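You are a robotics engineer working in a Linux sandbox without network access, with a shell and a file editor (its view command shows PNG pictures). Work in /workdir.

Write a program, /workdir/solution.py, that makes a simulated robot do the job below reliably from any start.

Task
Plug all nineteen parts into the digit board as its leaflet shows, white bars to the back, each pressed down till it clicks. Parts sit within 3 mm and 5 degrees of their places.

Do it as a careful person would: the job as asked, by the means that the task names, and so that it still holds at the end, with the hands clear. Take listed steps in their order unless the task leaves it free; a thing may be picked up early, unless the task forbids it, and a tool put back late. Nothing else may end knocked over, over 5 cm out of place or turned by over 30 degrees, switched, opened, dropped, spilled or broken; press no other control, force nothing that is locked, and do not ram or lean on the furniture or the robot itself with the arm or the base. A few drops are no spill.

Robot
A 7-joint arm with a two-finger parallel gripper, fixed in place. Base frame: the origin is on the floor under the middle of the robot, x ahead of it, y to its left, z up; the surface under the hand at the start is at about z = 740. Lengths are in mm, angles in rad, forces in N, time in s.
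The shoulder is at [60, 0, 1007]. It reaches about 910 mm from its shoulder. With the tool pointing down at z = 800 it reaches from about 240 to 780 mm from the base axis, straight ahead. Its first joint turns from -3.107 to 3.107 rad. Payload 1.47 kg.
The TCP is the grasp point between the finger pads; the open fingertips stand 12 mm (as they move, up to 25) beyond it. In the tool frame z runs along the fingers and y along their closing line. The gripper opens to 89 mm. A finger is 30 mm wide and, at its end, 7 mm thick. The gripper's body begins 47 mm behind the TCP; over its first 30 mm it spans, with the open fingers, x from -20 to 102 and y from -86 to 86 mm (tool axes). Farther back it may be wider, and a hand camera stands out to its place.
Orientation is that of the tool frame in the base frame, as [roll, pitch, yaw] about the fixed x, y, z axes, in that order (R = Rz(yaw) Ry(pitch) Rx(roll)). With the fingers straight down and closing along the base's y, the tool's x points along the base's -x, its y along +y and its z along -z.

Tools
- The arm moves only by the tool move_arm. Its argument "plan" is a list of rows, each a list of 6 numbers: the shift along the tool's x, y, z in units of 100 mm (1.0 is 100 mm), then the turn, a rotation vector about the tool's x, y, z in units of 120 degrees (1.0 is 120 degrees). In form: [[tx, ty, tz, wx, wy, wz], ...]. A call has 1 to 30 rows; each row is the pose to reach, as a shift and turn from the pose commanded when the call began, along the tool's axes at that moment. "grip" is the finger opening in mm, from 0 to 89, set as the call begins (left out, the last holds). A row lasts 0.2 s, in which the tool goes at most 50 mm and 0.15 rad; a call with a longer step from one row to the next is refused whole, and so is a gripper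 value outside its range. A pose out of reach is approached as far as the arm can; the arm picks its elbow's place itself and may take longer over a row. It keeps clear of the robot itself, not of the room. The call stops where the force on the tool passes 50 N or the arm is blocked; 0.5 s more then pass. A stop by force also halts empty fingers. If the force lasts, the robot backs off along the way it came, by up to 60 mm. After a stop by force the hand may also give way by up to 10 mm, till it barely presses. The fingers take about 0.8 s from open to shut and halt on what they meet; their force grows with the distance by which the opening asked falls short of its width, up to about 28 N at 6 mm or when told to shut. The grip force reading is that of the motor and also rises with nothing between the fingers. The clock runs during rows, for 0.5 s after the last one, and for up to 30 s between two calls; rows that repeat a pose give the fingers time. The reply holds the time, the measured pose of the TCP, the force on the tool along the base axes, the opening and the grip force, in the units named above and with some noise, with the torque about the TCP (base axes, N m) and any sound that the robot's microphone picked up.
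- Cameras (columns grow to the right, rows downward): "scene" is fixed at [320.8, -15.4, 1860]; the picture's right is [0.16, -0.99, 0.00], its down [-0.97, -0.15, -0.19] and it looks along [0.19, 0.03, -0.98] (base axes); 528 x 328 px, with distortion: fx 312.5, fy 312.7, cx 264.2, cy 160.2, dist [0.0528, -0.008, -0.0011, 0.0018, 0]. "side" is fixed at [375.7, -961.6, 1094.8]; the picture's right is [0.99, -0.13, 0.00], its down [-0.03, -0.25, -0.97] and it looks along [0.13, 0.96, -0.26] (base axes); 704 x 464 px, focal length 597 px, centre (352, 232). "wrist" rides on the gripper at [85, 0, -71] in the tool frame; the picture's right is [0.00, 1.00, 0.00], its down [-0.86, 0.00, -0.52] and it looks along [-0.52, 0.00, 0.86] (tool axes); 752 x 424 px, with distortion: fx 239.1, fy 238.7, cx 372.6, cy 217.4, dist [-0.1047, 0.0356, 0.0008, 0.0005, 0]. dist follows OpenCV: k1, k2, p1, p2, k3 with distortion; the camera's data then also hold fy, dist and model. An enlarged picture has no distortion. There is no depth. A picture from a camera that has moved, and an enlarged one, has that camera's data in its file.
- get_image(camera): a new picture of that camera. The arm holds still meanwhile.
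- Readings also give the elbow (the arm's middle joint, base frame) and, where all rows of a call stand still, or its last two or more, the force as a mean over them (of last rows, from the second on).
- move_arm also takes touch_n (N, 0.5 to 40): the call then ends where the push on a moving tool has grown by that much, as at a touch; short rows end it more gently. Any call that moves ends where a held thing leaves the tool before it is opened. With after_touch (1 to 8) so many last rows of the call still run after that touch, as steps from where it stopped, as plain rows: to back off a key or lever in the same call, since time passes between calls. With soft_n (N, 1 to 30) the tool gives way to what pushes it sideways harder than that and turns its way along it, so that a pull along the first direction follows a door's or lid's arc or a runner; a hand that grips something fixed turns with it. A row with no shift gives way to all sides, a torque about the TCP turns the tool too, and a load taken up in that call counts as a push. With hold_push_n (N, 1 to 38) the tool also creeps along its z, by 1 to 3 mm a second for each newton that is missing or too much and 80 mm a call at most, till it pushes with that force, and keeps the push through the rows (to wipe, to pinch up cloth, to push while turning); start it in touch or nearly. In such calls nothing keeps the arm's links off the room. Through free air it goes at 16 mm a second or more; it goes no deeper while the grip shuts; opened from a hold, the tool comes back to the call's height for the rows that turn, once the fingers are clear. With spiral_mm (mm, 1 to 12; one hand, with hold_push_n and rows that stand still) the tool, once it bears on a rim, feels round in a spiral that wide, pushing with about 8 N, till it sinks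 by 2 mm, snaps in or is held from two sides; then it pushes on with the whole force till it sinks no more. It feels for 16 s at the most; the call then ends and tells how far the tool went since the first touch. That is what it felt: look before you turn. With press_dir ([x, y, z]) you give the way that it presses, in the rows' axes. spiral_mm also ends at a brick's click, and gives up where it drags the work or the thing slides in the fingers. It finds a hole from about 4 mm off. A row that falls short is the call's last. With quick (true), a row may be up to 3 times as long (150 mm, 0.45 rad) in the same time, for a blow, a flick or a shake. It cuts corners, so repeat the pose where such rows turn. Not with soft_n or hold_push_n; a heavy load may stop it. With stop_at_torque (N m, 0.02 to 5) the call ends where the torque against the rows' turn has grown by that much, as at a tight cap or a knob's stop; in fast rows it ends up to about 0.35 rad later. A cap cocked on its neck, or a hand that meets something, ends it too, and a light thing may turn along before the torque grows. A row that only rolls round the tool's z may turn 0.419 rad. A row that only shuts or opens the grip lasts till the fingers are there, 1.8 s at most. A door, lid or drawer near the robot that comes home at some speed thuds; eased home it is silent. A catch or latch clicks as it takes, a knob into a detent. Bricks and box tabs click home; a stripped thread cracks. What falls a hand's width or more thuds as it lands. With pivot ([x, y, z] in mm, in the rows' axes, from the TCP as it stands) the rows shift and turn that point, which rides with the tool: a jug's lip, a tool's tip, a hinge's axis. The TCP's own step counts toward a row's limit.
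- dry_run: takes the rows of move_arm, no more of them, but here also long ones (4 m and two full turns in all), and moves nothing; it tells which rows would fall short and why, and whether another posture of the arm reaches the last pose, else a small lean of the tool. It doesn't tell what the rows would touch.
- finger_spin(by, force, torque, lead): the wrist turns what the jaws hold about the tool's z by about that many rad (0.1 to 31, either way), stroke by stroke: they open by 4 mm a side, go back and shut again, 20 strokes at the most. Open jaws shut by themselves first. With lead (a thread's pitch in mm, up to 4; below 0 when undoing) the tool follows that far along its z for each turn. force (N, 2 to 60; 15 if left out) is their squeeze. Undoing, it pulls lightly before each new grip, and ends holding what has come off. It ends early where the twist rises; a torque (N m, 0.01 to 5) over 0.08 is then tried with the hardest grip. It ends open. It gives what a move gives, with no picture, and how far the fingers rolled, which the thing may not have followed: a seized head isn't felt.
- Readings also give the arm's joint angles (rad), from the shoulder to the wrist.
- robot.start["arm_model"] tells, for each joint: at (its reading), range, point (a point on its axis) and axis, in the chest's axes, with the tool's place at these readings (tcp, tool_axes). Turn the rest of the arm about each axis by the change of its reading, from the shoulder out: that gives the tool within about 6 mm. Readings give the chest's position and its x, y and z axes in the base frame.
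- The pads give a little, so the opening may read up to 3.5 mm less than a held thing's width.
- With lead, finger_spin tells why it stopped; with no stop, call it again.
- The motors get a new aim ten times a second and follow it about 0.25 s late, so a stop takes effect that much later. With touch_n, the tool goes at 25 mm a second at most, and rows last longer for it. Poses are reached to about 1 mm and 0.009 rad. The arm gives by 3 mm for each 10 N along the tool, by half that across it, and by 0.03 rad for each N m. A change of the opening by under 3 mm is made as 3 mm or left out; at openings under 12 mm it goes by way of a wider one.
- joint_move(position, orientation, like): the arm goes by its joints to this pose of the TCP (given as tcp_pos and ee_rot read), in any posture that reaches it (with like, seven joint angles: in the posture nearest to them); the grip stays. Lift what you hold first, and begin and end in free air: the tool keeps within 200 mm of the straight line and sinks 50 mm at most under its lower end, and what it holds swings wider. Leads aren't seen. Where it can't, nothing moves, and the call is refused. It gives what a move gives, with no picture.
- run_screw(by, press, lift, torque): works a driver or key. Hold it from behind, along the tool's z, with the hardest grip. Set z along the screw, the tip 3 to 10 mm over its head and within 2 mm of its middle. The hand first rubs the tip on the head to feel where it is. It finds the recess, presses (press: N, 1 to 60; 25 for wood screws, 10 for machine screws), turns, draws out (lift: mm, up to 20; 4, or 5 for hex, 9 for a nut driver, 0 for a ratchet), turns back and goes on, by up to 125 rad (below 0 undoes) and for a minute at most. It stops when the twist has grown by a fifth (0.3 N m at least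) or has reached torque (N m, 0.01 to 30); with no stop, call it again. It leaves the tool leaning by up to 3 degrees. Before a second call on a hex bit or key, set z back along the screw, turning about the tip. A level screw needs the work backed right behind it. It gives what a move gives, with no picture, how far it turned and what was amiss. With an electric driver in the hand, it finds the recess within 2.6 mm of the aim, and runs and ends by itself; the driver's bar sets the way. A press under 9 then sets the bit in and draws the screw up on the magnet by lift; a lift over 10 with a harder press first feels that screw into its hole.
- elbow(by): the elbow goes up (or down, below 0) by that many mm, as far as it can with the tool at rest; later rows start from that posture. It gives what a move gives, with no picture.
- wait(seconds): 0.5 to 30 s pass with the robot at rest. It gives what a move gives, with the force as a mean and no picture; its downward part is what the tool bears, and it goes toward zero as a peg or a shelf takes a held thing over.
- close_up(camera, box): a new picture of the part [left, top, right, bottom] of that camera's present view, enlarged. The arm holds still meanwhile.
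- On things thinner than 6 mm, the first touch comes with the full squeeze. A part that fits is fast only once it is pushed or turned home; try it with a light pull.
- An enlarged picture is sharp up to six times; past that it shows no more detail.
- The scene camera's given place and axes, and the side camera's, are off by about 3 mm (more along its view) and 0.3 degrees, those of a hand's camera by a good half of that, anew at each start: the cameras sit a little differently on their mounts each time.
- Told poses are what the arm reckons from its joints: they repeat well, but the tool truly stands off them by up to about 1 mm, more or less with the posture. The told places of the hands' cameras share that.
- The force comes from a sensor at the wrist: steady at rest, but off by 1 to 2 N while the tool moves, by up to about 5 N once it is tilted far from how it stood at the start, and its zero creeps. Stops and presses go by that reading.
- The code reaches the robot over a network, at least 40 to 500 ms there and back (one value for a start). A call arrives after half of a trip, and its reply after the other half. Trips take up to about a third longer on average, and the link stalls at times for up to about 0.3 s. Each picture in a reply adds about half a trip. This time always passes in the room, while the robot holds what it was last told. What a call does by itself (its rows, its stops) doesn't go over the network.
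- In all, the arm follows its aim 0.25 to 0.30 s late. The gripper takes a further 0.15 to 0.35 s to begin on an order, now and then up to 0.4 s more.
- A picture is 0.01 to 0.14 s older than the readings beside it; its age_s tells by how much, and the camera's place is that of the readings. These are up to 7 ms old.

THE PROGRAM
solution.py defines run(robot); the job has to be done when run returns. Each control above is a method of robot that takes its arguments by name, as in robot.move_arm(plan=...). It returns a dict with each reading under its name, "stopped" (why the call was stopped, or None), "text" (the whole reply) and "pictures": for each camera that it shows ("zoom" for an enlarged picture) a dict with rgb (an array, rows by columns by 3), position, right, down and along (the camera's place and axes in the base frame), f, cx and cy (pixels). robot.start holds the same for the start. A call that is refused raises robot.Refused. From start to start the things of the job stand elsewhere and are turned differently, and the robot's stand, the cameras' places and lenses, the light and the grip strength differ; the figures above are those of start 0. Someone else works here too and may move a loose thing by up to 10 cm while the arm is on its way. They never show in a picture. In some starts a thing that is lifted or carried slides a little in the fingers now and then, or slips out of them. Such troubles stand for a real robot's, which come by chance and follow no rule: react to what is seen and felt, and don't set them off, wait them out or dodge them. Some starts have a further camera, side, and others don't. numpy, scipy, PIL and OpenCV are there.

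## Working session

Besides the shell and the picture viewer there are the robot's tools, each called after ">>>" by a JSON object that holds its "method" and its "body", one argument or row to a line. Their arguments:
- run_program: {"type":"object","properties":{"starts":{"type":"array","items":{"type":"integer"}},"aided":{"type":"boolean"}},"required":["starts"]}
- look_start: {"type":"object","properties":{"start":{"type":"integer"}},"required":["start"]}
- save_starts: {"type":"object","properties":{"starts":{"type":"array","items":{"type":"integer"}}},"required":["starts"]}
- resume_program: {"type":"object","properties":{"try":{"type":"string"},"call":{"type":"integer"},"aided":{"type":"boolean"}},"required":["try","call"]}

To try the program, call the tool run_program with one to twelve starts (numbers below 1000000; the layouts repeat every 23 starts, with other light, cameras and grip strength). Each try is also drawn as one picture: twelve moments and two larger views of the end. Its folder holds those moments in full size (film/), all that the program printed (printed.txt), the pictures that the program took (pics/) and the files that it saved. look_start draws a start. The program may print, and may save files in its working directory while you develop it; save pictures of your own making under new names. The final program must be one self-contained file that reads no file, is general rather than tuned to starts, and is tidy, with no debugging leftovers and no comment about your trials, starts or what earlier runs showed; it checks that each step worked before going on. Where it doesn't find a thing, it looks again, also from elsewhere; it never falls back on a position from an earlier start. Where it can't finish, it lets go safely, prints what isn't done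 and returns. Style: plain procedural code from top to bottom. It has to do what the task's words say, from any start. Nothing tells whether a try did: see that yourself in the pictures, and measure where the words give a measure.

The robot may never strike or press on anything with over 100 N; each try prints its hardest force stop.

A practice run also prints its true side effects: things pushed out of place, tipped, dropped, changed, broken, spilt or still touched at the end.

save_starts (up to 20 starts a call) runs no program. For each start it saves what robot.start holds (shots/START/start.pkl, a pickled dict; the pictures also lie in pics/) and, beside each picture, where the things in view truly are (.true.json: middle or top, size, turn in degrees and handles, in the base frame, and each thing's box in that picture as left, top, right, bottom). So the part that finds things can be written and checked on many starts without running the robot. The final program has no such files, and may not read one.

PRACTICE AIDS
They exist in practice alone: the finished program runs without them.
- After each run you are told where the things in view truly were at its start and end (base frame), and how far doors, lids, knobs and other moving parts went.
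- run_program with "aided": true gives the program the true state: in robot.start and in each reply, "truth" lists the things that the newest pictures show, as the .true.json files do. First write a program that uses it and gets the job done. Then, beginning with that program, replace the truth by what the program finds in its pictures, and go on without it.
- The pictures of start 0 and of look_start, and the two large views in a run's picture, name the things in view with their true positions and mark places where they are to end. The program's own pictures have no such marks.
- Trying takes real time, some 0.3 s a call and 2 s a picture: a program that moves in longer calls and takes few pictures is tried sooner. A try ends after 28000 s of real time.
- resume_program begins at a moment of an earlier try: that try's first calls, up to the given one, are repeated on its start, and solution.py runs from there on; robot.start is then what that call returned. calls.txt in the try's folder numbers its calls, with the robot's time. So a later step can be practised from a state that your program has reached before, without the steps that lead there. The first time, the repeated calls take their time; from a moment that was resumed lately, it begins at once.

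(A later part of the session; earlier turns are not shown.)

>>> {"method": "run_program", "body": {
  "starts": [0]
}}

```text
start 0: the program ran to its end; ended at 55 s after 39 calls; force stops 0; side effects: none; picture: runs/005_start0/film.png
truly, at the start (base frame, mm): decoder block middle [803.0, 309.0, 760.0], turned -164.0 degrees; display block middle [652.0, -377.0, 760.0], turned -4.0 degrees; beige resistor block middle [439.0, 148.0, 748.0], turned -7.0 degrees; beige resistor block middle [392.0, -80.0, 747.0], turned 48.0 degrees; beige resistor block middle [443.0, -147.0, 747.0], turned -79.0 degrees; beige resistor block middle [735.0, -348.0, 747.0], turned -162.0 degrees; beige resistor block middle [723.0, -145.0, 751.0], turned 100.0 degrees; beige resistor block middle [549.0, -172.0, 761.0], turned -90.0 degrees; beige resistor block middle [369.0, -155.0, 747.0], turned 25.0 degrees; green button block middle [372.0, 37.0, 749.0], turned -165.0 degrees; blue resistor block middle [435.0, 5.0, 747.0], turned -120.0 degrees; green button block middle [720.0, 129.0, 749.0], turned 6.0 degrees; blue resistor block middle [720.0, 180.0, 747.0], turned -160.0 degrees; green button block middle [359.0, 164.0, 749.0], turned -152.0 degrees; blue resistor block middle [737.0, 63.0, 747.0], turned -132.0 degrees; green button block middle [816.0, -278.0, 749.0], turned -91.0 degrees
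truly, at the end (base frame, mm): decoder block middle [803.0, 309.0, 760.0], turned -164.0 degrees; display block middle [652.0, -377.0, 760.0], turned -4.0 degrees; beige resistor block middle [439.0, 148.0, 748.0], turned -7.0 degrees; beige resistor block middle [392.0, -80.0, 747.0], turned 48.0 degrees; beige resistor block middle [443.0, -147.0, 747.0], turned -79.0 degrees; beige resistor block middle [735.0, -348.0, 747.0], turned -162.0 degrees; beige resistor block middle [723.0, -145.0, 751.0], turned 100.0 degrees; beige resistor block middle [549.0, -172.0, 761.0], turned -90.0 degrees; beige resistor block middle [369.0, -155.0, 747.0], turned 25.0 degrees; green button block middle [372.0, 37.0, 749.0], turned -165.0 degrees; blue resistor block middle [435.0, 5.0, 747.0], turned -120.0 degrees; green button block middle [720.0, 129.0, 749.0], turned 6.0 degrees; blue resistor block middle [720.0, 180.0, 747.0], turned -160.0 degrees; green button block middle [359.0, 164.0, 749.0], turned -152.0 degrees; blue resistor block middle [737.0, 63.0, 747.0], turned -132.0 degrees; green button block middle [816.0, -278.0, 749.0], turned -91.0 degrees
, -0.4, 1000.5] [3.142, -0.002, 3.14] [-0.703, -0.148, 0.663, 2.07, 0.098, 1.192, 3.061] None
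[679.4, -1.1, 899.8] [3.138, 0.433, 3.137] [-2.306, -0.508, 2.238, 1.944, 0.761, 0.531, 2.63] None
[699.5, -0.3, 959.7] [3.138, 0.607, 3.138] [-2.257, -0.414, 2.211, 1.962, 0.775, 0.394, 2.599] None
[560.0, -0.1, 950.4] [-3.142, 0.0, 3.14] [-2.014, -0.307, 1.908, 1.941, 0.323, 1.117, 2.906] None
[637.5, -254.0, 910.0] [-3.14, -0.234, 3.14] [-3.056, -1.279, 1.623, 0.817, 1.155, 1.901, 2.358] None
[643.8, -254.3, 850.5] [-3.141, -0.234, 3.14] [-3.021, -1.361, 1.656, 0.892, 1.189, 1.803, 2.349] None
[636.9, -253.3, 909.5] [-3.14, -0.232, 3.138] [-3.049, -1.278, 1.627, 0.829, 1.148, 1.895, 2.356] None
[519.9, -211.9, 877.1] [-3.14, -0.229, 3.14] [-2.51, -1.297, 1.492, 1.702, 1.086, 1.714, 2.037] None
[526.6, -212.3, 817.0] [-3.141, -0.234, 3.138] [-2.52, -1.382, 1.576, 1.717, 1.178, 1.646, 2.047] None
[520.0, -211.9, 876.4] [-3.14, -0.232, 3.14] [-2.512, -1.302, 1.492, 1.698, 1.086, 1.717, 2.039] None
[534.6, -48.9, 898.4] [-3.138, -0.232, 3.136] [-2.155, -1.312, 1.401, 1.77, 1.105, 1.834, 2.292] None
[541.4, -49.3, 838.7] [-3.142, -0.234, 3.138] [-2.161, -1.37, 1.506, 1.803, 1.185, 1.744, 2.299] None
[534.5, -48.6, 898.9] [-3.14, -0.232, 3.14] [-2.154, -1.307, 1.403, 1.77, 1.101, 1.833, 2.29] None
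[387.6, 2.7, 872.1] [-3.14, -0.229, 3.14] [-1.646, -1.431, 1.274, 2.36, 1.075, 1.815, 2.21] None
[394.8, 3.2, 811.9] [3.142, -0.235, 3.14] [-1.656, -1.478, 1.435, 2.382, 1.222, 1.742, 2.22] None
[388.2, 2.7, 872.0] [-3.14, -0.231, 3.14] [-1.649, -1.433, 1.274, 2.356, 1.077, 1.819, 2.21] None
[387.8, 144.1, 871.7] [-3.138, -0.232, 3.138] [-1.395, -1.485, 1.272, 2.255, 1.182, 1.941, 2.564] None
[394.4, 142.7, 811.9] [-3.141, -0.236, 3.14] [-1.396, -1.539, 1.415, 2.29, 1.316, 1.866, 2.566] None
[388.0, 143.0, 871.8] [3.141, -0.23, 3.14] [-1.396, -1.484, 1.271, 2.258, 1.182, 1.939, 2.56] None
[689.8, -65.3, 909.3] [-3.142, 0.115, 3.14] [-2.4, -1.339, 1.447, 1.443, 1.431, 1.635, 2.419] None
[696.5, -66.2, 850.1] [3.14, 0.114, 3.14] [-2.398, -1.407, 1.529, 1.471, 1.489, 1.545, 2.409] None
[690.1, -66.5, 909.9] [3.14, 0.114, 3.14] [-2.405, -1.34, 1.443, 1.438, 1.435, 1.639, 2.419] None
[731.1, 220.8, 920.6] [-3.138, 0.113, 3.138] [-2.314, -1.395, 1.379, 0.887, 1.559, 1.716, 3.067] None
[737.8, 221.9, 860.9] [3.14, 0.114, 3.14] [-2.288, -1.478, 1.431, 0.946, 1.59, 1.625, 3.046] None
[731.1, 221.4, 920.2] [3.141, 0.114, 3.142] [-2.311, -1.384, 1.403, 0.89, 1.538, 1.703, 3.065] None
```

```bash
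cd /workdir; ls runs/005_start0/pics/*.png; cat > dev/mont.py <<'EOF'
import sys, cv2, numpy as np
def mont(files, out, cols=2, w=752, rot=False):
    ims=[]
    for f in files:
        im=cv2.imread(f) if isinstance(f,str) else f
        if rot: im=im[::-1,::-1]
        s=w/im.shape[1]; im=cv2.resize(im,None,fx=s,fy=s,interpolation=cv2.INTER_AREA if s<1 else cv2.INTER_CUBIC)
        if isinstance(f,str):
            im=im.copy(); cv2.putText(im,'/'.join(f.split('/')[-3:])[-34:],(3,14),0,0.45,(0,255,255),1)
        ims.append(im)
    rows=[]
    for i in range(0,len(ims),cols):
        r=ims[i:i+cols]; h=max(x.shape[0] for x in r)
        row=np.zeros((h,w*cols,3),np.uint8)
        for j,x in enumerate(r): row[:x.shape[0],j*w:j*w+min(w,x.shape[1])]=x[:,:w]
        rows.append(row)
    cv2.imwrite(out,np.vstack(rows))
if __name__=='__main__':
    a=sys.argv[1:]
    rot='-r' in a; a=[x for x in a if x!='-r']
    mont(a[3:],a[0],int(a[1]),int(a[2]),rot)
EOF
python3 dev/mont.py -r pics/a.png 2 752 $(ls runs/005_start0/pics/*zoom.png | head -6); python3 dev/mont.py pics/b.png 3 560 $(ls runs/005_start0/pics/*zoom.png | tail -7)
```

```text
runs/005_start0/pics/000_scene.png
runs/005_start0/pics/000_side.png
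runs/005_start0/pics/000_wrist.png
runs/005_start0/pics/003_zoom.png
runs/005_start0/pics/005_zoom.png
runs/005_start0/pics/006_zoom.png
runs/005_start0/pics/007_zoom.png
runs/005_start0/pics/008_zoom.png
runs/005_start0/pics/010_wrist.png
runs/005_start0/pics/011_zoom.png
runs/005_start0/pics/017_zoom.png
runs/005_start0/pics/022_zoom.png
runs/005_start0/pics/027_zoom.png
runs/005_start0/pics/032_zoom.png
runs/005_start0/pics/037_zoom.png
runs/005_start0/pics/042_zoom.png
runs/005_start0/pics/047_zoom.png
```

View /workdir/pics/a.png

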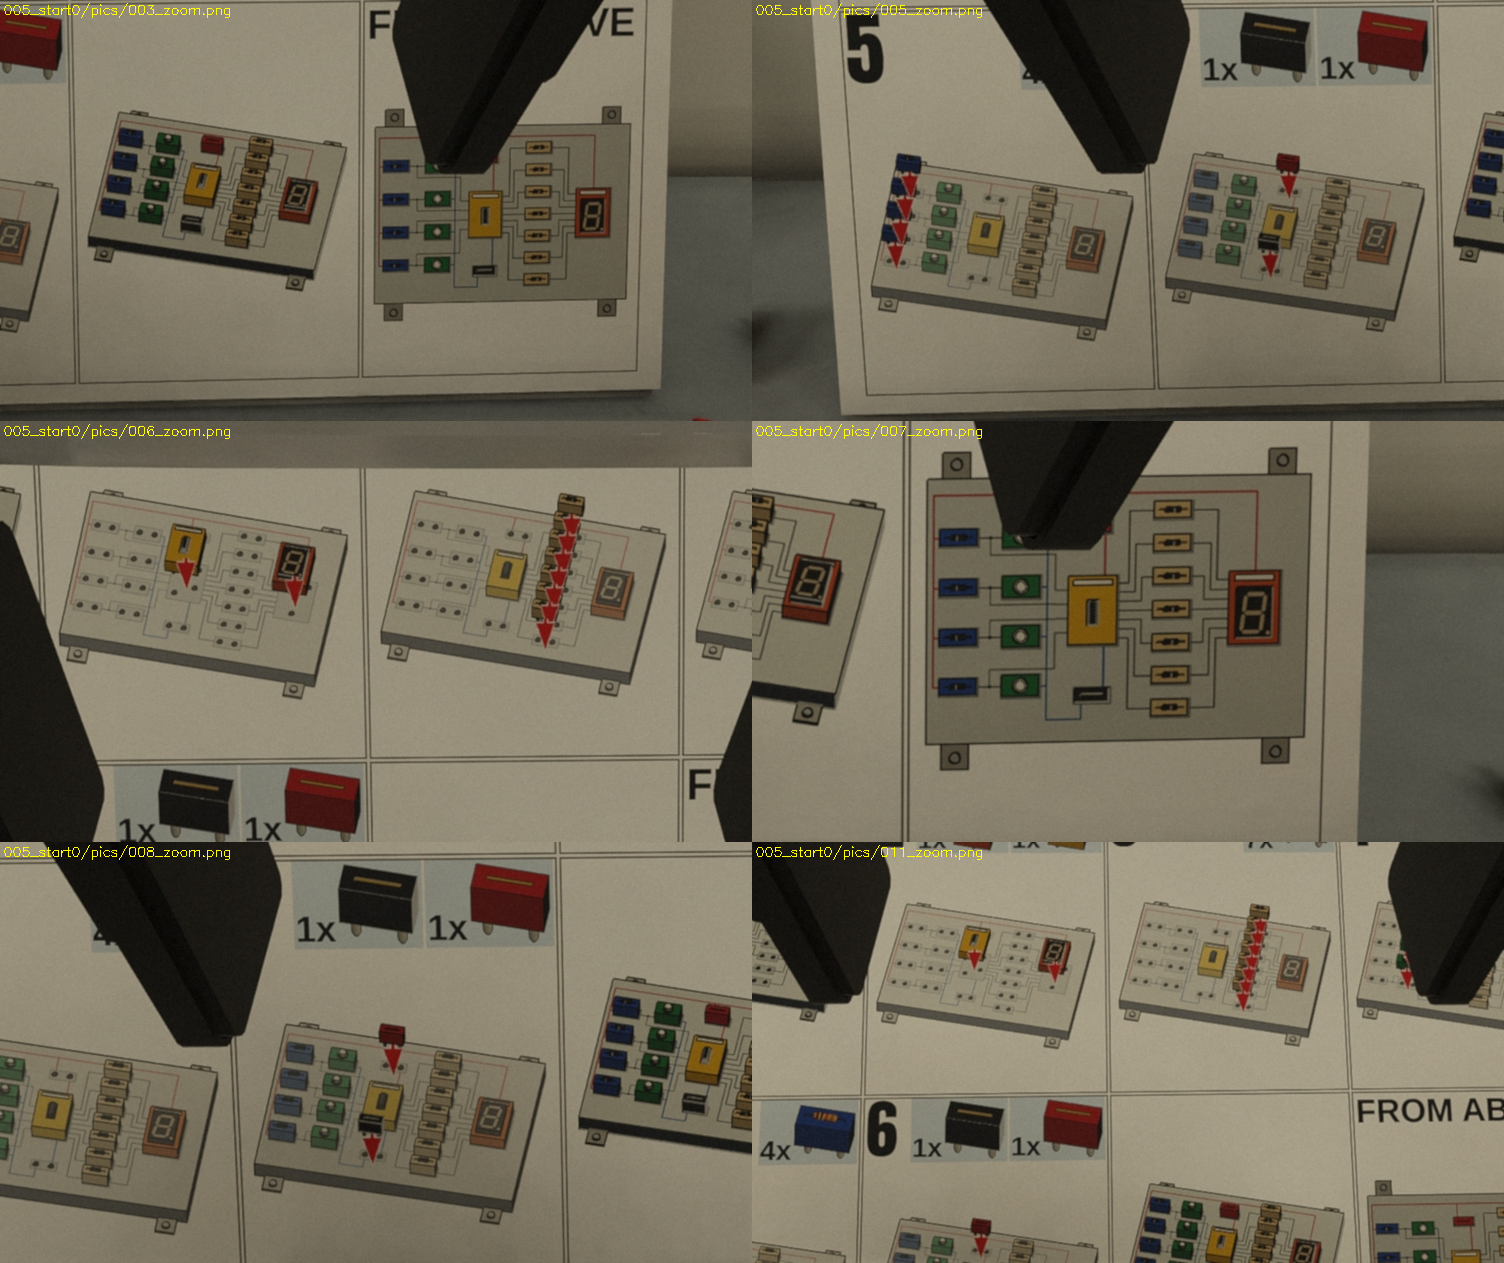

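View /workdir/pics/b.png

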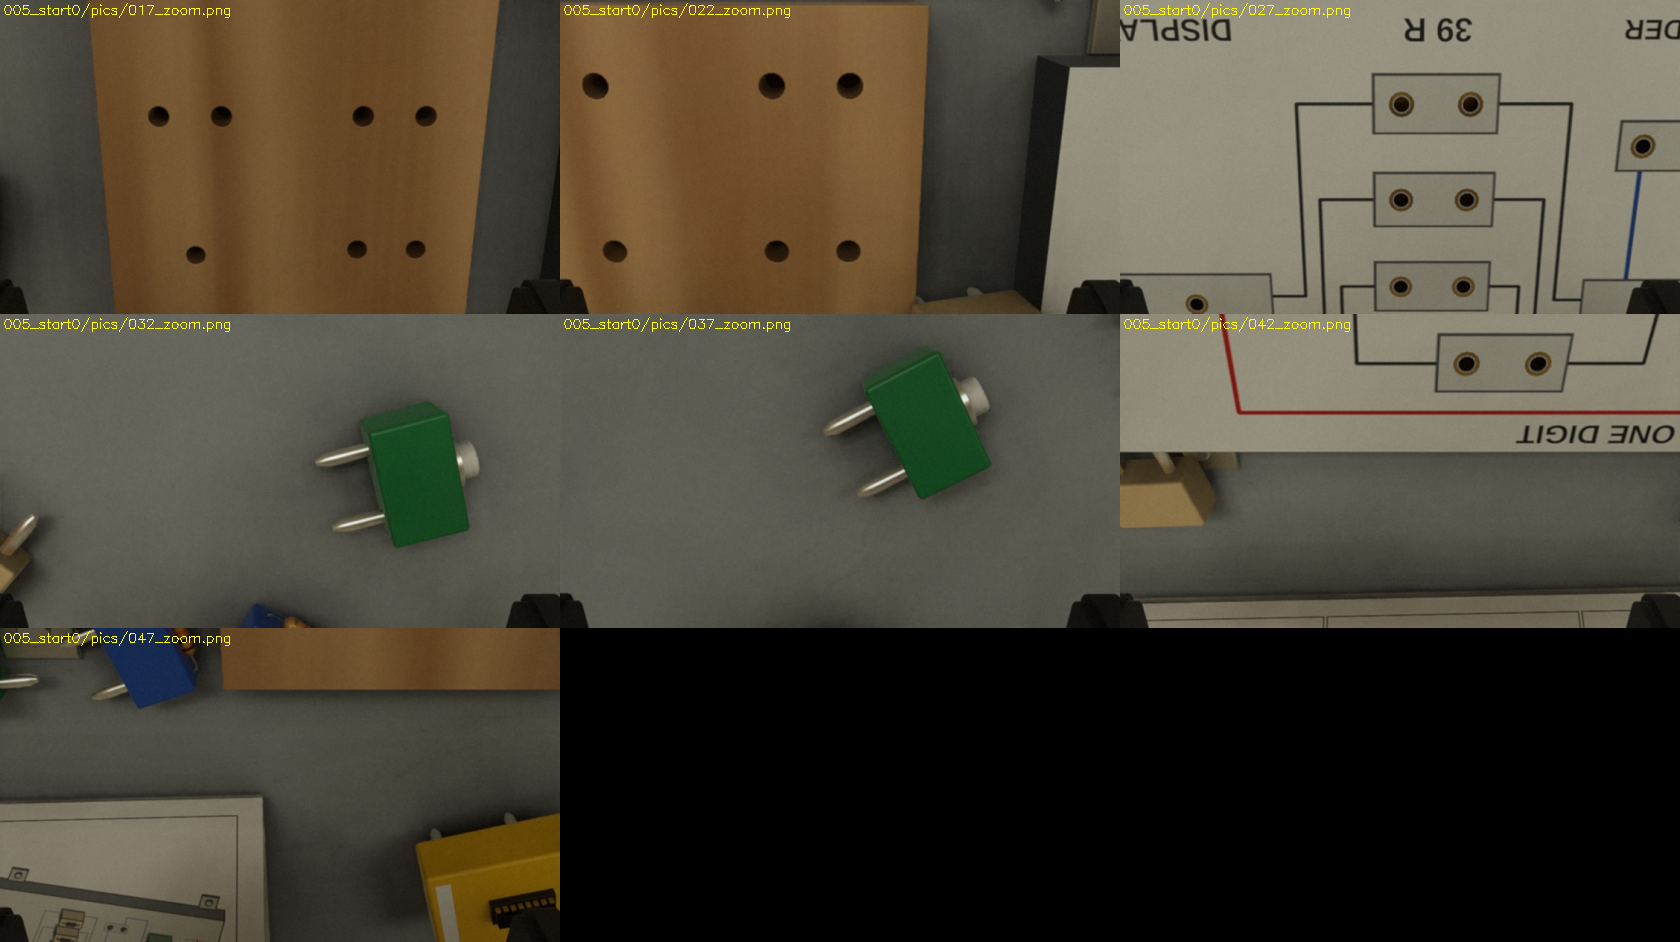

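```bash
cd /workdir; python3 dev/mont.py pics/a.png 3 600 $(for i in 0 1 2 3 4 5 6 7 8 9 10 11; do echo shots/$i/pics/000_scene.png; done); python3 - <<'EOF'
import json,glob,os
for s in range(23):
    print(s, sorted(os.path.basename(x) for x in glob.glob(f'/workdir/shots/{s}/pics/*.png')))
    seen={}
    for c in ['scene','wrist','side']:
        f=f'/workdir/shots/{s}/pics/000_{c}.true.json'
        if not os.path.exists(f): continue
        for t in json.load(open(f))['things']:
            seen[(t['name'],tuple(t['centre']))]=t
    for k,t in sorted(seen.items()):
        big = t['size'][0]>40
        odd = (t['tilt']!=(0 if big else 90)) or t['foot_top_z'][0]!=740 or (not big and t['foot_top_z'][1]-t['foot_top_z'][0]!=t['size'][1])
        if odd: print('    ',t['name'],t['centre'],t['size'],t['yaw'],t['tilt'],t['foot_top_z'])
EOF
```

```text
0 ['000_scene.png', '000_side.png', '000_wrist.png']
     beige resistor block [439.0, 148.0, 748.0] [32.0, 14.0, 38.0] -7.0 90 [740.0, 757.0]
     beige resistor block [549.0, -172.0, 761.0] [32.0, 14.0, 38.0] -90.0 15 [739.0, 783.0]
     beige resistor block [723.0, -145.0, 751.0] [32.0, 14.0, 38.0] 100.0 96 [740.0, 762.0]
1 ['000_scene.png', '000_side.png', '000_wrist.png']
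     green button block [513.0, -72.0, 754.0] [32.0, 18.0, 40.0] 0.0 48 [734.0, 774.0]
2 ['000_scene.png', '000_side.png', '000_wrist.png']
     blue resistor block [723.0, 72.0, 747.0] [32.0, 14.0, 38.0] 179.0 91 [740.0, 754.0]
     decoder block [760.0, 178.0, 763.0] [42.0, 58.0, 41.0] -81.0 7 [739.0, 788.0]
3 ['000_scene.png', '000_side.png', '000_wrist.png']
     decoder block [680.0, 167.0, 766.0] [42.0, 58.0, 41.0] -90.0 0 [746.0, 787.0]
4 ['000_scene.png', '000_side.png', '000_wrist.png']
     beige resistor block [531.0, 393.0, 761.0] [32.0, 14.0, 38.0] -89.0 15 [739.0, 783.0]
5 ['000_scene.png', '000_side.png', '000_wrist.png']
     beige resistor block [742.0, -276.0, 748.0] [32.0, 14.0, 38.0] -138.0 87 [739.0, 758.0]
     blue resistor block [567.0, 42.0, 753.0] [32.0, 14.0, 38.0] 180.0 54 [734.0, 772.0]
6 ['000_scene.png', '000_side.png', '000_wrist.png']
     green button block [486.0, 293.0, 754.0] [32.0, 18.0, 40.0] 0.0 48 [734.0, 774.0]
7 ['000_scene.png', '000_side.png', '000_wrist.png']
     blue resistor block [629.0, 91.0, 757.0] [32.0, 14.0, 38.0] 83.0 90 [740.0, 774.0]
8 ['000_scene.png', '000_side.png', '000_wrist.png']
     beige resistor block [521.0, -171.0, 751.0] [32.0, 14.0, 38.0] -180.0 56 [735.0, 768.0]
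     beige resistor block [583.0, -172.0, 751.0] [32.0, 14.0, 38.0] -180.0 56 [735.0, 768.0]
     green button block [457.0, 155.0, 754.0] [32.0, 18.0, 40.0] 0.0 90 [740.0, 768.0]
9 ['000_scene.png', '000_side.png', '000_wrist.png']
     decoder block [680.0, 367.0, 766.0] [42.0, 58.0, 41.0] -90.0 0 [746.0, 787.0]
     display block [656.0, -227.0, 764.0] [44.0, 62.0, 41.0] -137.0 8 [739.0, 789.0]
     green button block [633.0, 292.0, 753.0] [32.0, 18.0, 40.0] 0.0 52 [734.0, 772.0]
10 ['000_scene.png', '000_side.png', '000_wrist.png']
     display block [683.0, -378.0, 766.0] [44.0, 62.0, 41.0] -90.0 0 [746.0, 787.0]
     green button block [495.0, 92.0, 754.0] [32.0, 18.0, 40.0] -3.0 47 [734.0, 774.0]
     green button block [596.0, 93.0, 754.0] [32.0, 18.0, 40.0] 0.0 48 [734.0, 774.0]
11 ['000_scene.png', '000_side.png', '000_wrist.png']
     blue resistor block [459.0, 146.0, 752.0] [32.0, 14.0, 38.0] -175.0 90 [740.0, 764.0]
12 ['000_scene.png', '000_side.png', '000_wrist.png']
13 ['000_scene.png', '000_side.png', '000_wrist.png']
     beige resistor block [625.0, -170.0, 759.0] [32.0, 14.0, 38.0] -35.0 8 [739.0, 779.0]
     beige resistor block [723.0, -121.0, 752.0] [32.0, 14.0, 38.0] -172.0 110 [739.0, 765.0]
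     blue resistor block [574.0, 192.0, 751.0] [32.0, 14.0, 38.0] 0.0 56 [735.0, 768.0]
     display block [683.0, -278.0, 766.0] [44.0, 62.0, 41.0] -90.0 0 [746.0, 787.0]
14 ['000_scene.png', '000_side.png', '000_wrist.png']
     blue resistor block [448.0, 54.0, 749.0] [32.0, 14.0, 38.0] -76.0 100 [739.0, 759.0]
     green button block [733.0, -212.0, 751.0] [32.0, 18.0, 40.0] 72.0 101 [739.0, 764.0]
15 ['000_scene.png', '000_side.png', '000_wrist.png']
     display block [730.0, -382.0, 761.0] [44.0, 62.0, 41.0] 39.0 32 [728.0, 795.0]
     green button block [523.0, -222.0, 762.0] [32.0, 18.0, 40.0] 94.0 15 [739.0, 786.0]
16 ['000_scene.png', '000_side.png', '000_wrist.png']
17 ['000_scene.png', '000_side.png', '000_wrist.png']
     decoder block [680.0, 267.0, 766.0] [42.0, 58.0, 41.0] -90.0 0 [746.0, 787.0]
     display block [745.0, -311.0, 764.0] [44.0, 62.0, 41.0] 66.0 9 [737.0, 790.0]
18 ['000_scene.png', '000_side.png', '000_wrist.png']
     blue resistor block [541.0, 293.0, 761.0] [32.0, 14.0, 38.0] 83.0 14 [739.0, 784.0]
     green button block [440.0, -20.0, 751.0] [32.0, 18.0, 40.0] 160.0 90 [740.0, 761.0]
19 ['000_scene.png', '000_side.png', '000_wrist.png']
     green button block [557.0, -172.0, 757.0] [32.0, 18.0, 40.0] -152.0 54 [732.0, 783.0]
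20 ['000_scene.png', '000_side.png', '000_wrist.png']
     decoder block [680.0, 267.0, 766.0] [42.0, 58.0, 41.0] -90.0 0 [746.0, 787.0]
21 ['000_scene.png', '000_side.png', '000_wrist.png']
     beige resistor block [533.0, -72.0, 751.0] [32.0, 14.0, 38.0] -180.0 56 [735.0, 768.0]
     display block [683.0, -178.0, 766.0] [44.0, 62.0, 41.0] -90.0 0 [746.0, 787.0]
22 ['000_scene.png', '000_side.png', '000_wrist.png']
```

View /workdir/pics/a.png

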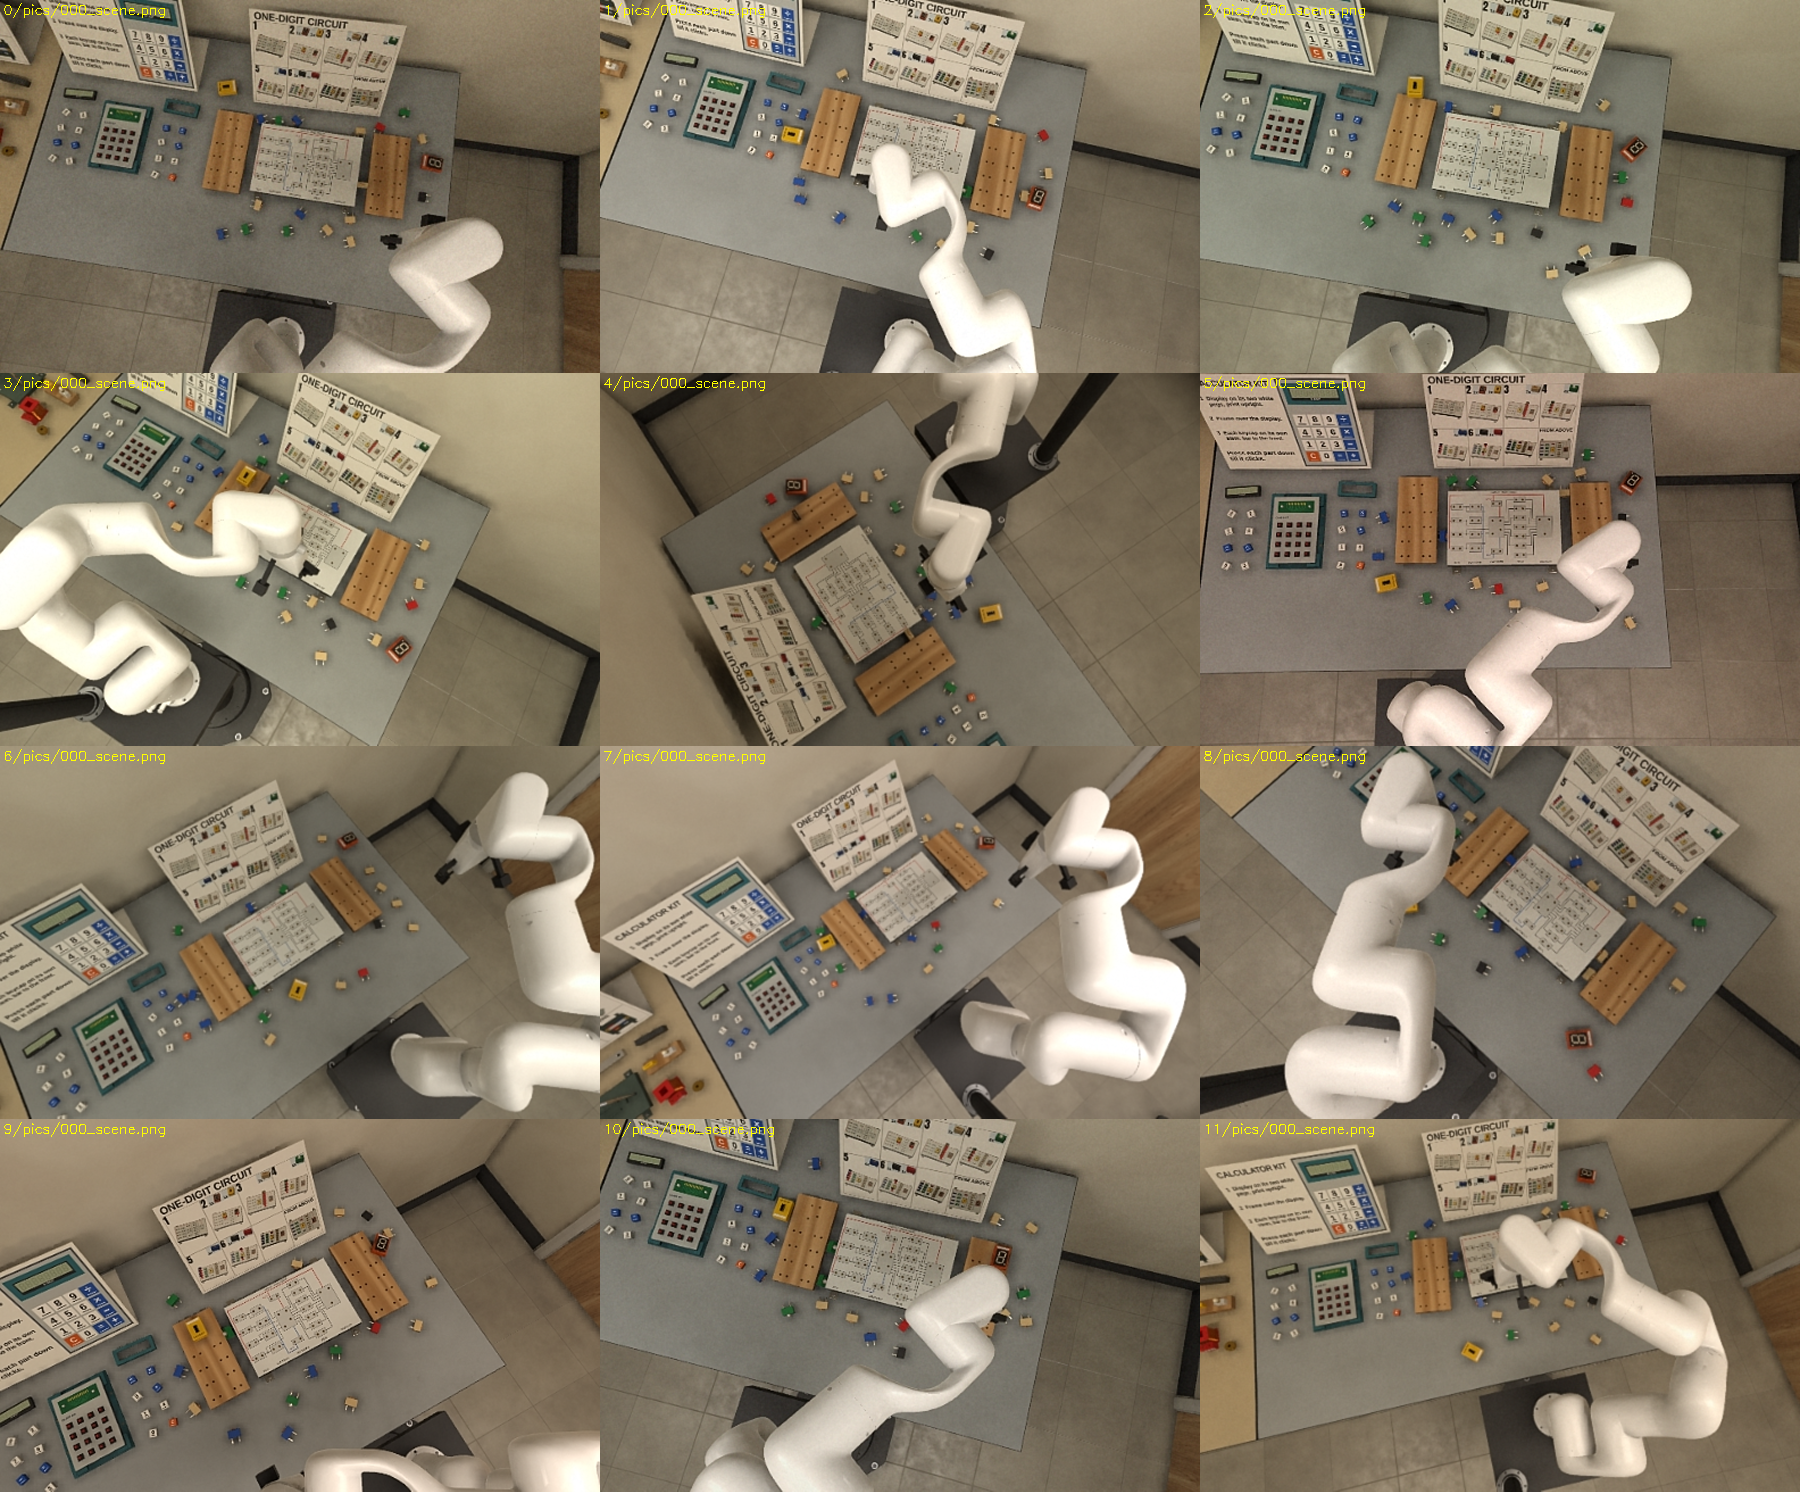

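```bash
cd /workdir; cat > dev/base.py <<'EOF'
import numpy as np, cv2, pickle
from scipy.spatial.transform import Rotation as Rot
def rot(axis, deg): return Rot.from_euler(axis, deg, degrees=True).as_matrix()
def frame(R=np.eye(3), p=(0,0,0)):
    T=np.eye(4); T[:3,:3]=R; T[:3,3]=p; return T
DOWN=np.diag([1.,-1,-1])   # camera on far side
ARM={}
def setup(robot):
    m=robot.start['arm_model']; c=np.array(robot.start['chest position'])
    ARM.update(at=np.array(m['at']),lo=np.array(m['range'])[:,0],hi=np.array(m['range'])[:,1],pt=np.array(m['point'])+c,ax=np.array(m['axis'])/np.linalg.norm(m['axis'],axis=1)[:,None],
      tool=frame(Rot.from_matrix(np.array(m['tool_axes']).T).as_matrix(),np.array(m['tcp'])+c))
def fk(q):
    R=np.eye(3);p=np.zeros(3);P=[];A=[]
    Rs=Rot.from_rotvec(ARM['ax']*(q-ARM['at'])[:,None]).as_matrix()
    for a,o,Ri in zip(ARM['ax'],ARM['pt'],Rs):
        P.append(R@o+p);A.append(R@a); p=p+R@(o-Ri@o); R=R@Ri
    return frame(R,p)@ARM['tool'],np.array(P),np.array(A)
def ik(T,q):
    q=np.array(q,float)
    for i in range(80):
        F,P,A=fk(q)
        e=np.r_[(T[:3,3]-F[:3,3])/300,Rot.from_matrix(T[:3,:3]@F[:3,:3].T).as_rotvec()]
        if np.abs(e).max()<3e-4: return q
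        J=np.vstack([np.cross(A,F[:3,3]-P).T/300,A.T]); W=np.array([1,1,.05,1,1,1,1])
        d=W*(J.T@np.linalg.solve((J*W)@J.T+1e-4*np.eye(6),e))
        q=np.clip(q+d*min(1,.4/np.abs(d).max()),ARM['lo']+.1,ARM['hi']-.1)
    return None
def posture(T):
    az=np.arctan2(T[1,3],T[0,3]); best=None
    for j7 in (0,2,-2):
        q=ik(T,[az,0,0,1.3,0,1.2,j7])
        if q is not None and (best is None or abs(q[4])+2*abs(q[2])<abs(best[4])+2*abs(best[2])): best=q
    return best
S={}
def told(r): return frame(Rot.from_euler('xyz',r['ee_rot']).as_matrix(),r['tcp_pos'])
def show(r): print(r['t'],r['tcp_pos'],np.round(np.degrees(r['ee_rot']),1),r['joint angles'],r['ft_force'],r['width'],r['stopped'])
def jm(robot,T):
    q=posture(T)
    r=robot.joint_move(position=T[:3,3].tolist(),orientation=Rot.from_matrix(T[:3,:3]).as_euler('xyz').tolist(),like=q.tolist())
    S['T']=T; show(r); return r
def go(robot,T,step=45,**kw):
    D=np.linalg.inv(S['T'])@T; d=D[:3,3]; w=Rot.from_matrix(D[:3,:3]).as_rotvec()
    n=int(max(np.ceil(np.linalg.norm(d)/step),np.ceil(np.linalg.norm(w)/.14),1))
    r=robot.move_arm(plan=[(np.r_[d/100,w/(2*np.pi/3)]*(i+1)/n).tolist() for i in range(n)],**kw)
    S['T']=T if not r['stopped'] else told(r); show(r); return r
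def grip(robot,w):
    r=robot.move_arm(plan=[[0]*6],grip=w); show(r); return r
def proj(c,P):
    d=np.atleast_2d(P)-c['position']; z=d@c['along']
    return np.c_[d@c['right']/z*c['f']+c['cx'],d@c['down']/z*c['f']+c['cy']]
def zoom_at(robot,name,c,P,half):
    u,v=proj(c,P)[0]; h,w=c['rgb'].shape[:2]; hh=half*h/w
    return robot.close_up(camera=name,box=[int(u-half),int(v-hh),int(u+half),int(v+hh)])['pictures']['zoom']
EOF
cat > dev/e1.py <<'EOF'
def run(robot):
    setup(robot); side=robot.start['pictures']['side']; out=[]
    P=np.array([430,-420,1000.])
    for yaw in (-6,84):
        T=frame(rot('z',yaw)@DOWN,P); r=jm(robot,T)
        for w in (89,50,32,0):
            r=grip(robot,w)
            if yaw==-6 and w in (50,0): continue
            out.append((yaw,w,told(r),r['width'],zoom_at(robot,'side',side,P+[0,0,90],230)))
            if w==32: out.append((yaw,w,told(r),r['width'],zoom_at(robot,'side',side,P+[0,0,20],90)))
            if yaw==84: out.append((yaw,w,told(r),r['width'],robot.get_image(camera='wrist')['pictures']['wrist']))
    grip(robot,89)
    # board views
    for x,y,z,yaw in [(575,0,1080,0),(540,0,1000,0),(580,-80,950,0),(580,80,950,0),(580,-250,1000,0),(580,250,1000,0),(575,0,1000,60),(575,0,1000,-60)]:
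        R=rot('z',yaw)@rot('y',-31)@DOWN
        T=frame(R,np.array([x,y,z])-R@[85,0,-71]); r=jm(robot,T)
        out.append(('board',0,told(r),0,robot.close_up(camera='wrist',box=[186,40,566,254])['pictures']['zoom']))
    pickle.dump(out,open('e1.pkl','wb'))
EOF
cat dev/base.py dev/e1.py > solution.py
```

```text
(no output)
```

>>> {"method": "run_program", "body": {
  "starts": [0]
}}

```text
start 0: the program crashed; ended at 7 s after 3 calls; force stops 0; side effects: none; picture: runs/006_start0/film.png
truly, at the start (base frame, mm): decoder block middle [803.0, 309.0, 760.0], turned -164.0 degrees; display block middle [652.0, -377.0, 760.0], turned -4.0 degrees; beige resistor block middle [439.0, 148.0, 748.0], turned -7.0 degrees; beige resistor block middle [392.0, -80.0, 747.0], turned 48.0 degrees; beige resistor block middle [443.0, -147.0, 747.0], turned -79.0 degrees; beige resistor block middle [735.0, -348.0, 747.0], turned -162.0 degrees; beige resistor block middle [723.0, -145.0, 751.0], turned 100.0 degrees; beige resistor block middle [549.0, -172.0, 761.0], turned -90.0 degrees; beige resistor block middle [369.0, -155.0, 747.0], turned 25.0 degrees; green button block middle [372.0, 37.0, 749.0], turned -165.0 degrees; blue resistor block middle [435.0, 5.0, 747.0], turned -120.0 degrees; green button block middle [720.0, 129.0, 749.0], turned 6.0 degrees; blue resistor block middle [720.0, 180.0, 747.0], turned -160.0 degrees; green button block middle [359.0, 164.0, 749.0], turned -152.0 degrees; blue resistor block middle [737.0, 63.0, 747.0], turned -132.0 degrees; green button block middle [816.0, -278.0, 749.0], turned -91.0 degrees
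truly, at the end (base frame, mm): decoder block middle [803.0, 309.0, 760.0], turned -164.0 degrees; display block middle [652.0, -377.0, 760.0], turned -4.0 degrees; beige resistor block middle [439.0, 148.0, 748.0], turned -7.0 degrees; beige resistor block middle [392.0, -80.0, 747.0], turned 48.0 degrees; beige resistor block middle [443.0, -147.0, 747.0], turned -79.0 degrees; beige resistor block middle [735.0, -348.0, 747.0], turned -162.0 degrees; beige resistor block middle [723.0, -145.0, 751.0], turned 100.0 degrees; beige resistor block middle [549.0, -172.0, 761.0], turned -90.0 degrees; beige resistor block middle [369.0, -155.0, 747.0], turned 25.0 degrees; green button block middle [372.0, 37.0, 749.0], turned -165.0 degrees; blue resistor block middle [435.0, 5.0, 747.0], turned -120.0 degrees; green button block middle [720.0, 129.0, 749.0], turned 6.0 degrees; blue resistor block middle [720.0, 180.0, 747.0], turned -160.0 degrees; green button block middle [359.0, 164.0, 749.0], turned -152.0 degrees; blue resistor block middle [737.0, 63.0, 747.0], turned -132.0 degrees; green button block middle [816.0, -278.0, 749.0], turned -91.0 degrees
4.7 [430.0, -420.1, 1000.1] [-179.8    0.    -5.8] [-0.874, 0.29, 0.03, 1.578, -0.007, 1.278, -0.742] [0.3, -0.3, 0.1] 88.9 None
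6.0 [430.0, -420.1, 1000.3] [-179.9    0.    -5.9] [-0.874, 0.29, 0.03, 1.578, -0.007, 1.278, -0.742] [0.4, -0.2, 0.1] 88.9 None
Traceback (most recent call last):
  File "solution.py", line 62, in run
    out.append((yaw,w,told(r),r['width'],zoom_at(robot,'side',side,P+[0,0,90],230)))
                                         ~~~~~~~^^^^^^^^^^^^^^^^^^^^^^^^^^^^^^^^^^
  File "solution.py", line 53, in zoom_at
    return robot.close_up(camera=name,box=[int(u-half),int(v-hh),int(u+half),int(v+hh)])['pictures']['zoom']
           ~~~~~~~~~~~~~~^^^^^^^^^^^^^^^^^^^^^^^^^^^^^^^^^^^^^^^^^^^^^^^^^^^^^^^^^^^^^^^
Refused: -72 is not a number from 0 to 464
```

```bash
cd /workdir; python3 - <<'EOF'
s=open('dev/base.py').read()
s=s.replace("hh=half*h/w\n","hh=half*h/w; u=np.clip(u,half,w-half); v=np.clip(v,hh,h-hh)\n")
open('dev/base.py','w').write(s)
s=open('dev/e1.py').read()
s=s.replace("P=np.array([430,-420,1000.])","P=np.array([430,-420,900.])")
open('dev/e1.py','w').write(s)
EOF
cat dev/base.py dev/e1.py > solution.py
```

```text
(no output)
```

>>> {"method": "run_program", "body": {
  "starts": [0]
}}

```text
start 0: the program ran to its end; ended at 68 s after 39 calls; force stops 0; side effects: none; picture: runs/007_start0/film.png
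truly, at the start (base frame, mm): decoder block middle [803.0, 309.0, 760.0], turned -164.0 degrees; display block middle [652.0, -377.0, 760.0], turned -4.0 degrees; beige resistor block middle [439.0, 148.0, 748.0], turned -7.0 degrees; beige resistor block middle [392.0, -80.0, 747.0], turned 48.0 degrees; beige resistor block middle [443.0, -147.0, 747.0], turned -79.0 degrees; beige resistor block middle [735.0, -348.0, 747.0], turned -162.0 degrees; beige resistor block middle [723.0, -145.0, 751.0], turned 100.0 degrees; beige resistor block middle [549.0, -172.0, 761.0], turned -90.0 degrees; beige resistor block middle [369.0, -155.0, 747.0], turned 25.0 degrees; green button block middle [372.0, 37.0, 749.0], turned -165.0 degrees; blue resistor block middle [435.0, 5.0, 747.0], turned -120.0 degrees; green button block middle [720.0, 129.0, 749.0], turned 6.0 degrees; blue resistor block middle [720.0, 180.0, 747.0], turned -160.0 degrees; green button block middle [359.0, 164.0, 749.0], turned -152.0 degrees; blue resistor block middle [737.0, 63.0, 747.0], turned -132.0 degrees; green button block middle [816.0, -278.0, 749.0], turned -91.0 degrees
truly, at the end (base frame, mm): decoder block middle [803.0, 309.0, 760.0], turned -164.0 degrees; display block middle [652.0, -377.0, 760.0], turned -4.0 degrees; beige resistor block middle [439.0, 148.0, 748.0], turned -7.0 degrees; beige resistor block middle [392.0, -80.0, 747.0], turned 48.0 degrees; beige resistor block middle [443.0, -147.0, 747.0], turned -79.0 degrees; beige resistor block middle [735.0, -348.0, 747.0], turned -162.0 degrees; beige resistor block middle [723.0, -145.0, 751.0], turned 100.0 degrees; beige resistor block middle [549.0, -172.0, 761.0], turned -90.0 degrees; beige resistor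 block middle [369.0, -155.0, 747.0], turned 25.0 degrees; green button block middle [372.0, 37.0, 749.0], turned -165.0 degrees; blue resistor block middle [435.0, 5.0, 747.0], turned -120.0 degrees; green button block middle [720.0, 129.0, 749.0], turned 6.0 degrees; blue resistor block middle [720.0, 180.0, 747.0], turned -160.0 degrees; green button block middle [359.0, 164.0, 749.0], turned -152.0 degrees; blue resistor block middle [737.0, 63.0, 747.0], turned -132.0 degrees; green button block middle [816.0, -278.0, 749.0], turned -91.0 degrees
4.7 [430.3, -419.7, 900.1] [-179.7    0.    -5.8] [-0.874, 0.361, 0.028, 1.766, -0.009, 1.018, -0.742] [0.3, 0.1, 0.1] 88.9 None
6.0 [430.3, -419.7, 900.5] [-179.8    0.    -5.9] [-0.874, 0.361, 0.028, 1.766, -0.009, 1.018, -0.74] [0.4, 0.1, 0.3] 88.9 None
8.5 [430.3, -419.7, 900.5] [-179.8    0.    -5.9] [-0.874, 0.361, 0.028, 1.766, -0.009, 1.018, -0.74] [0.3, 0.2, 0.3] 49.9 None
10.3 [430.3, -419.7, 900.5] [-179.8    0.    -5.9] [-0.874, 0.361, 0.028, 1.766, -0.009, 1.018, -0.74] [0.3, 0.1, 0.4] 31.9 None
13.4 [430.3, -419.7, 900.5] [-179.8    0.    -5.9] [-0.874, 0.361, 0.028, 1.766, -0.009, 1.018, -0.74] [0.3, 0.2, 0.2] 0.0 None
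16.4 [430.4, -419.9, 900.2] [ 1.80e+02 -1.00e-01  8.39e+01] [-0.864, 0.36, 0.017, 1.77, -0.007, 1.012, -2.309] [0.0, -0.1, 0.2] 0.0 None
18.6 [430.4, -420.0, 900.2] [-1.80e+02 -1.00e-01  8.38e+01] [-0.864, 0.361, 0.017, 1.768, -0.007, 1.012, -2.307] [0.1, -0.1, 0.2] 88.9 None
21.9 [430.4, -420.0, 900.2] [-1.80e+02 -1.00e-01  8.38e+01] [-0.864, 0.361, 0.017, 1.768, -0.007, 1.012, -2.307] [0.1, -0.1, 0.2] 49.9 None
25.0 [430.4, -420.0, 900.2] [-1.80e+02 -1.00e-01  8.38e+01] [-0.864, 0.36, 0.017, 1.768, -0.007, 1.012, -2.307] [0.2, 0.0, 0.3] 31.9 None
28.8 [430.4, -420.0, 900.2] [-1.80e+02 -1.00e-01  8.38e+01] [-0.864, 0.361, 0.017, 1.768, -0.007, 1.012, -2.307] [0.1, -0.1, 0.2] 0.0 None
32.6 [430.4, -420.0, 900.2] [-1.80e+02 -1.00e-01  8.38e+01] [-0.864, 0.361, 0.017, 1.768, -0.007, 1.012, -2.307] [0.1, -0.1, 0.3] 88.9 None
36.4 [538.8, 0.0, 975.2] [179.9 -31.    0.3] [-0.01, -0.274, 0.01, 2.525, 0.009, 0.347, -0.01] [-0.4, 1.9, 1.2] 88.9 None
38.8 [503.7, 0.1, 895.7] [179.9 -31.1   0.4] [-0.005, -0.204, 0.009, 2.738, 0.014, 0.066, -0.017] [-0.4, 1.6, 1.3] 88.9 None
42.0 [543.8, -79.5, 845.7] [179.9 -31.    0. ] [-0.033, 0.11, 0.002, 2.482, 1.11, 0.016, -1.136] [-0.5, 1.3, 1.4] 88.9 None
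46.5 [543.7, 80.5, 845.8] [ 1.798e+02 -3.090e+01 -1.000e-01] [0.047, 0.11, -0.009, 2.484, -1.091, 0.024, 1.126] [-0.3, 1.4, 1.7] 88.9 None
51.0 [544.2, -250.3, 896.1] [179.9 -30.8   0.2] [-0.59, 0.124, 0.094, 2.272, 0.745, 0.353, -1.157] [-0.4, 1.4, 1.2] 88.9 None
55.4 [543.8, 250.0, 895.4] [179.9 -30.7   0. ] [0.482, 0.124, 0.016, 2.271, -0.768, 0.361, 1.171] [-0.7, 1.4, 1.7] 88.9 None
60.7 [557.0, -32.0, 896.1] [179.9 -30.9  60. ] [-0.246, 0.108, 0.01, 2.21, 0.747, 0.808, -1.808] [0.0, 1.9, -0.8] 88.9 None
66.6 [557.1, 31.8, 895.7] [179.9 -30.9 -59.7] [0.279, 0.11, -0.044, 2.208, -0.744, 0.806, 1.803] [-0.6, -0.2, 2.3] 88.9 None
```

```bash
cd /workdir; ls runs/007_start0/ . ; cat > dev/a1.py <<'EOF'
import sys; sys.path.insert(0,'dev')
from base import *
from mont import mont
import glob
f=glob.glob('runs/007_start0/**/e1.pkl',recursive=True)+glob.glob('e1.pkl')
out=pickle.load(open(f[0],'rb'))
for i,o in enumerate(out): print(i,o[0],o[1],o[4]['rgb'].shape,o[4]['f'])
def rect(o,ax,rng,s):
    T=o[2];c=o[4]
    a=np.arange(rng[0],rng[1],1/s); z=np.arange(rng[2],rng[3],1/s)
    A,Z=np.meshgrid(a,z); P=np.zeros(A.shape+(3,)); P[...,ax]=A; P[...,2]=Z
    uv=proj(c,P.reshape(-1,3)@T[:3,:3].T+T[:3,3]).reshape(A.shape+(2,)).astype(np.float32)
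    im=cv2.remap(c['rgb'][...,::-1].copy(),uv[...,0],uv[...,1],cv2.INTER_LINEAR)
    im=(255*(im/255.)**.5).astype(np.uint8)
    for v in range(-300,300,20):
        x=int((v-rng[0])*s); y=int((v-rng[2])*s)
        cv2.line(im,(x,0),(x,2000),(0,0,255) if v==0 else (255,200,0),1); cv2.line(im,(0,y),(2000,y),(0,0,255) if v==0 else (255,200,0),1)
        cv2.putText(im,str(v),(x+1,10),0,.35,(0,0,0)); cv2.putText(im,str(v),(0,y-1),0,.35,(0,0,0))
    return im
ims=[rect(out[0],0,(-130,130,-220,40),2.4),rect(out[1],0,(-130,130,-220,40),2.4),rect(out[2],0,(-60,60,-80,40),5.2),
 rect(out[3],1,(-130,130,-220,40),2.4),rect(out[7],1,(-130,130,-220,40),2.4),rect(out[8],1,(-60,60,-80,40),5.2)]
mont(ims,'pics/a.png',3,624)
EOF
python3 dev/a1.py
```

```text
.:
dev
pics
runs
shots
solution.py
start0

runs/007_start0/:
calls.txt
e1.pkl
film
film.png
pics
printed.txt
solution.py
0 -6 89 (464, 704, 3) 914.0
1 -6 32 (464, 704, 3) 914.0
2 -6 32 (464, 704, 3) 2328.6
3 84 89 (464, 704, 3) 914.0
4 84 89 (424, 752, 3) 239.1
5 84 50 (464, 704, 3) 914.0
6 84 50 (424, 752, 3) 239.1
7 84 32 (464, 704, 3) 914.0
8 84 32 (464, 704, 3) 2328.6
9 84 32 (424, 752, 3) 239.1
10 84 0 (464, 704, 3) 914.0
11 84 0 (424, 752, 3) 239.1
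12 board 0 (421, 752, 3) 433.8
13 board 0 (421, 752, 3) 433.8
14 board 0 (421, 752, 3) 433.8
15 board 0 (421, 752, 3) 433.8
16 board 0 (421, 752, 3) 433.8
17 board 0 (421, 752, 3) 433.8
18 board 0 (421, 752, 3) 433.8
19 board 0 (421, 752, 3) 433.8
```

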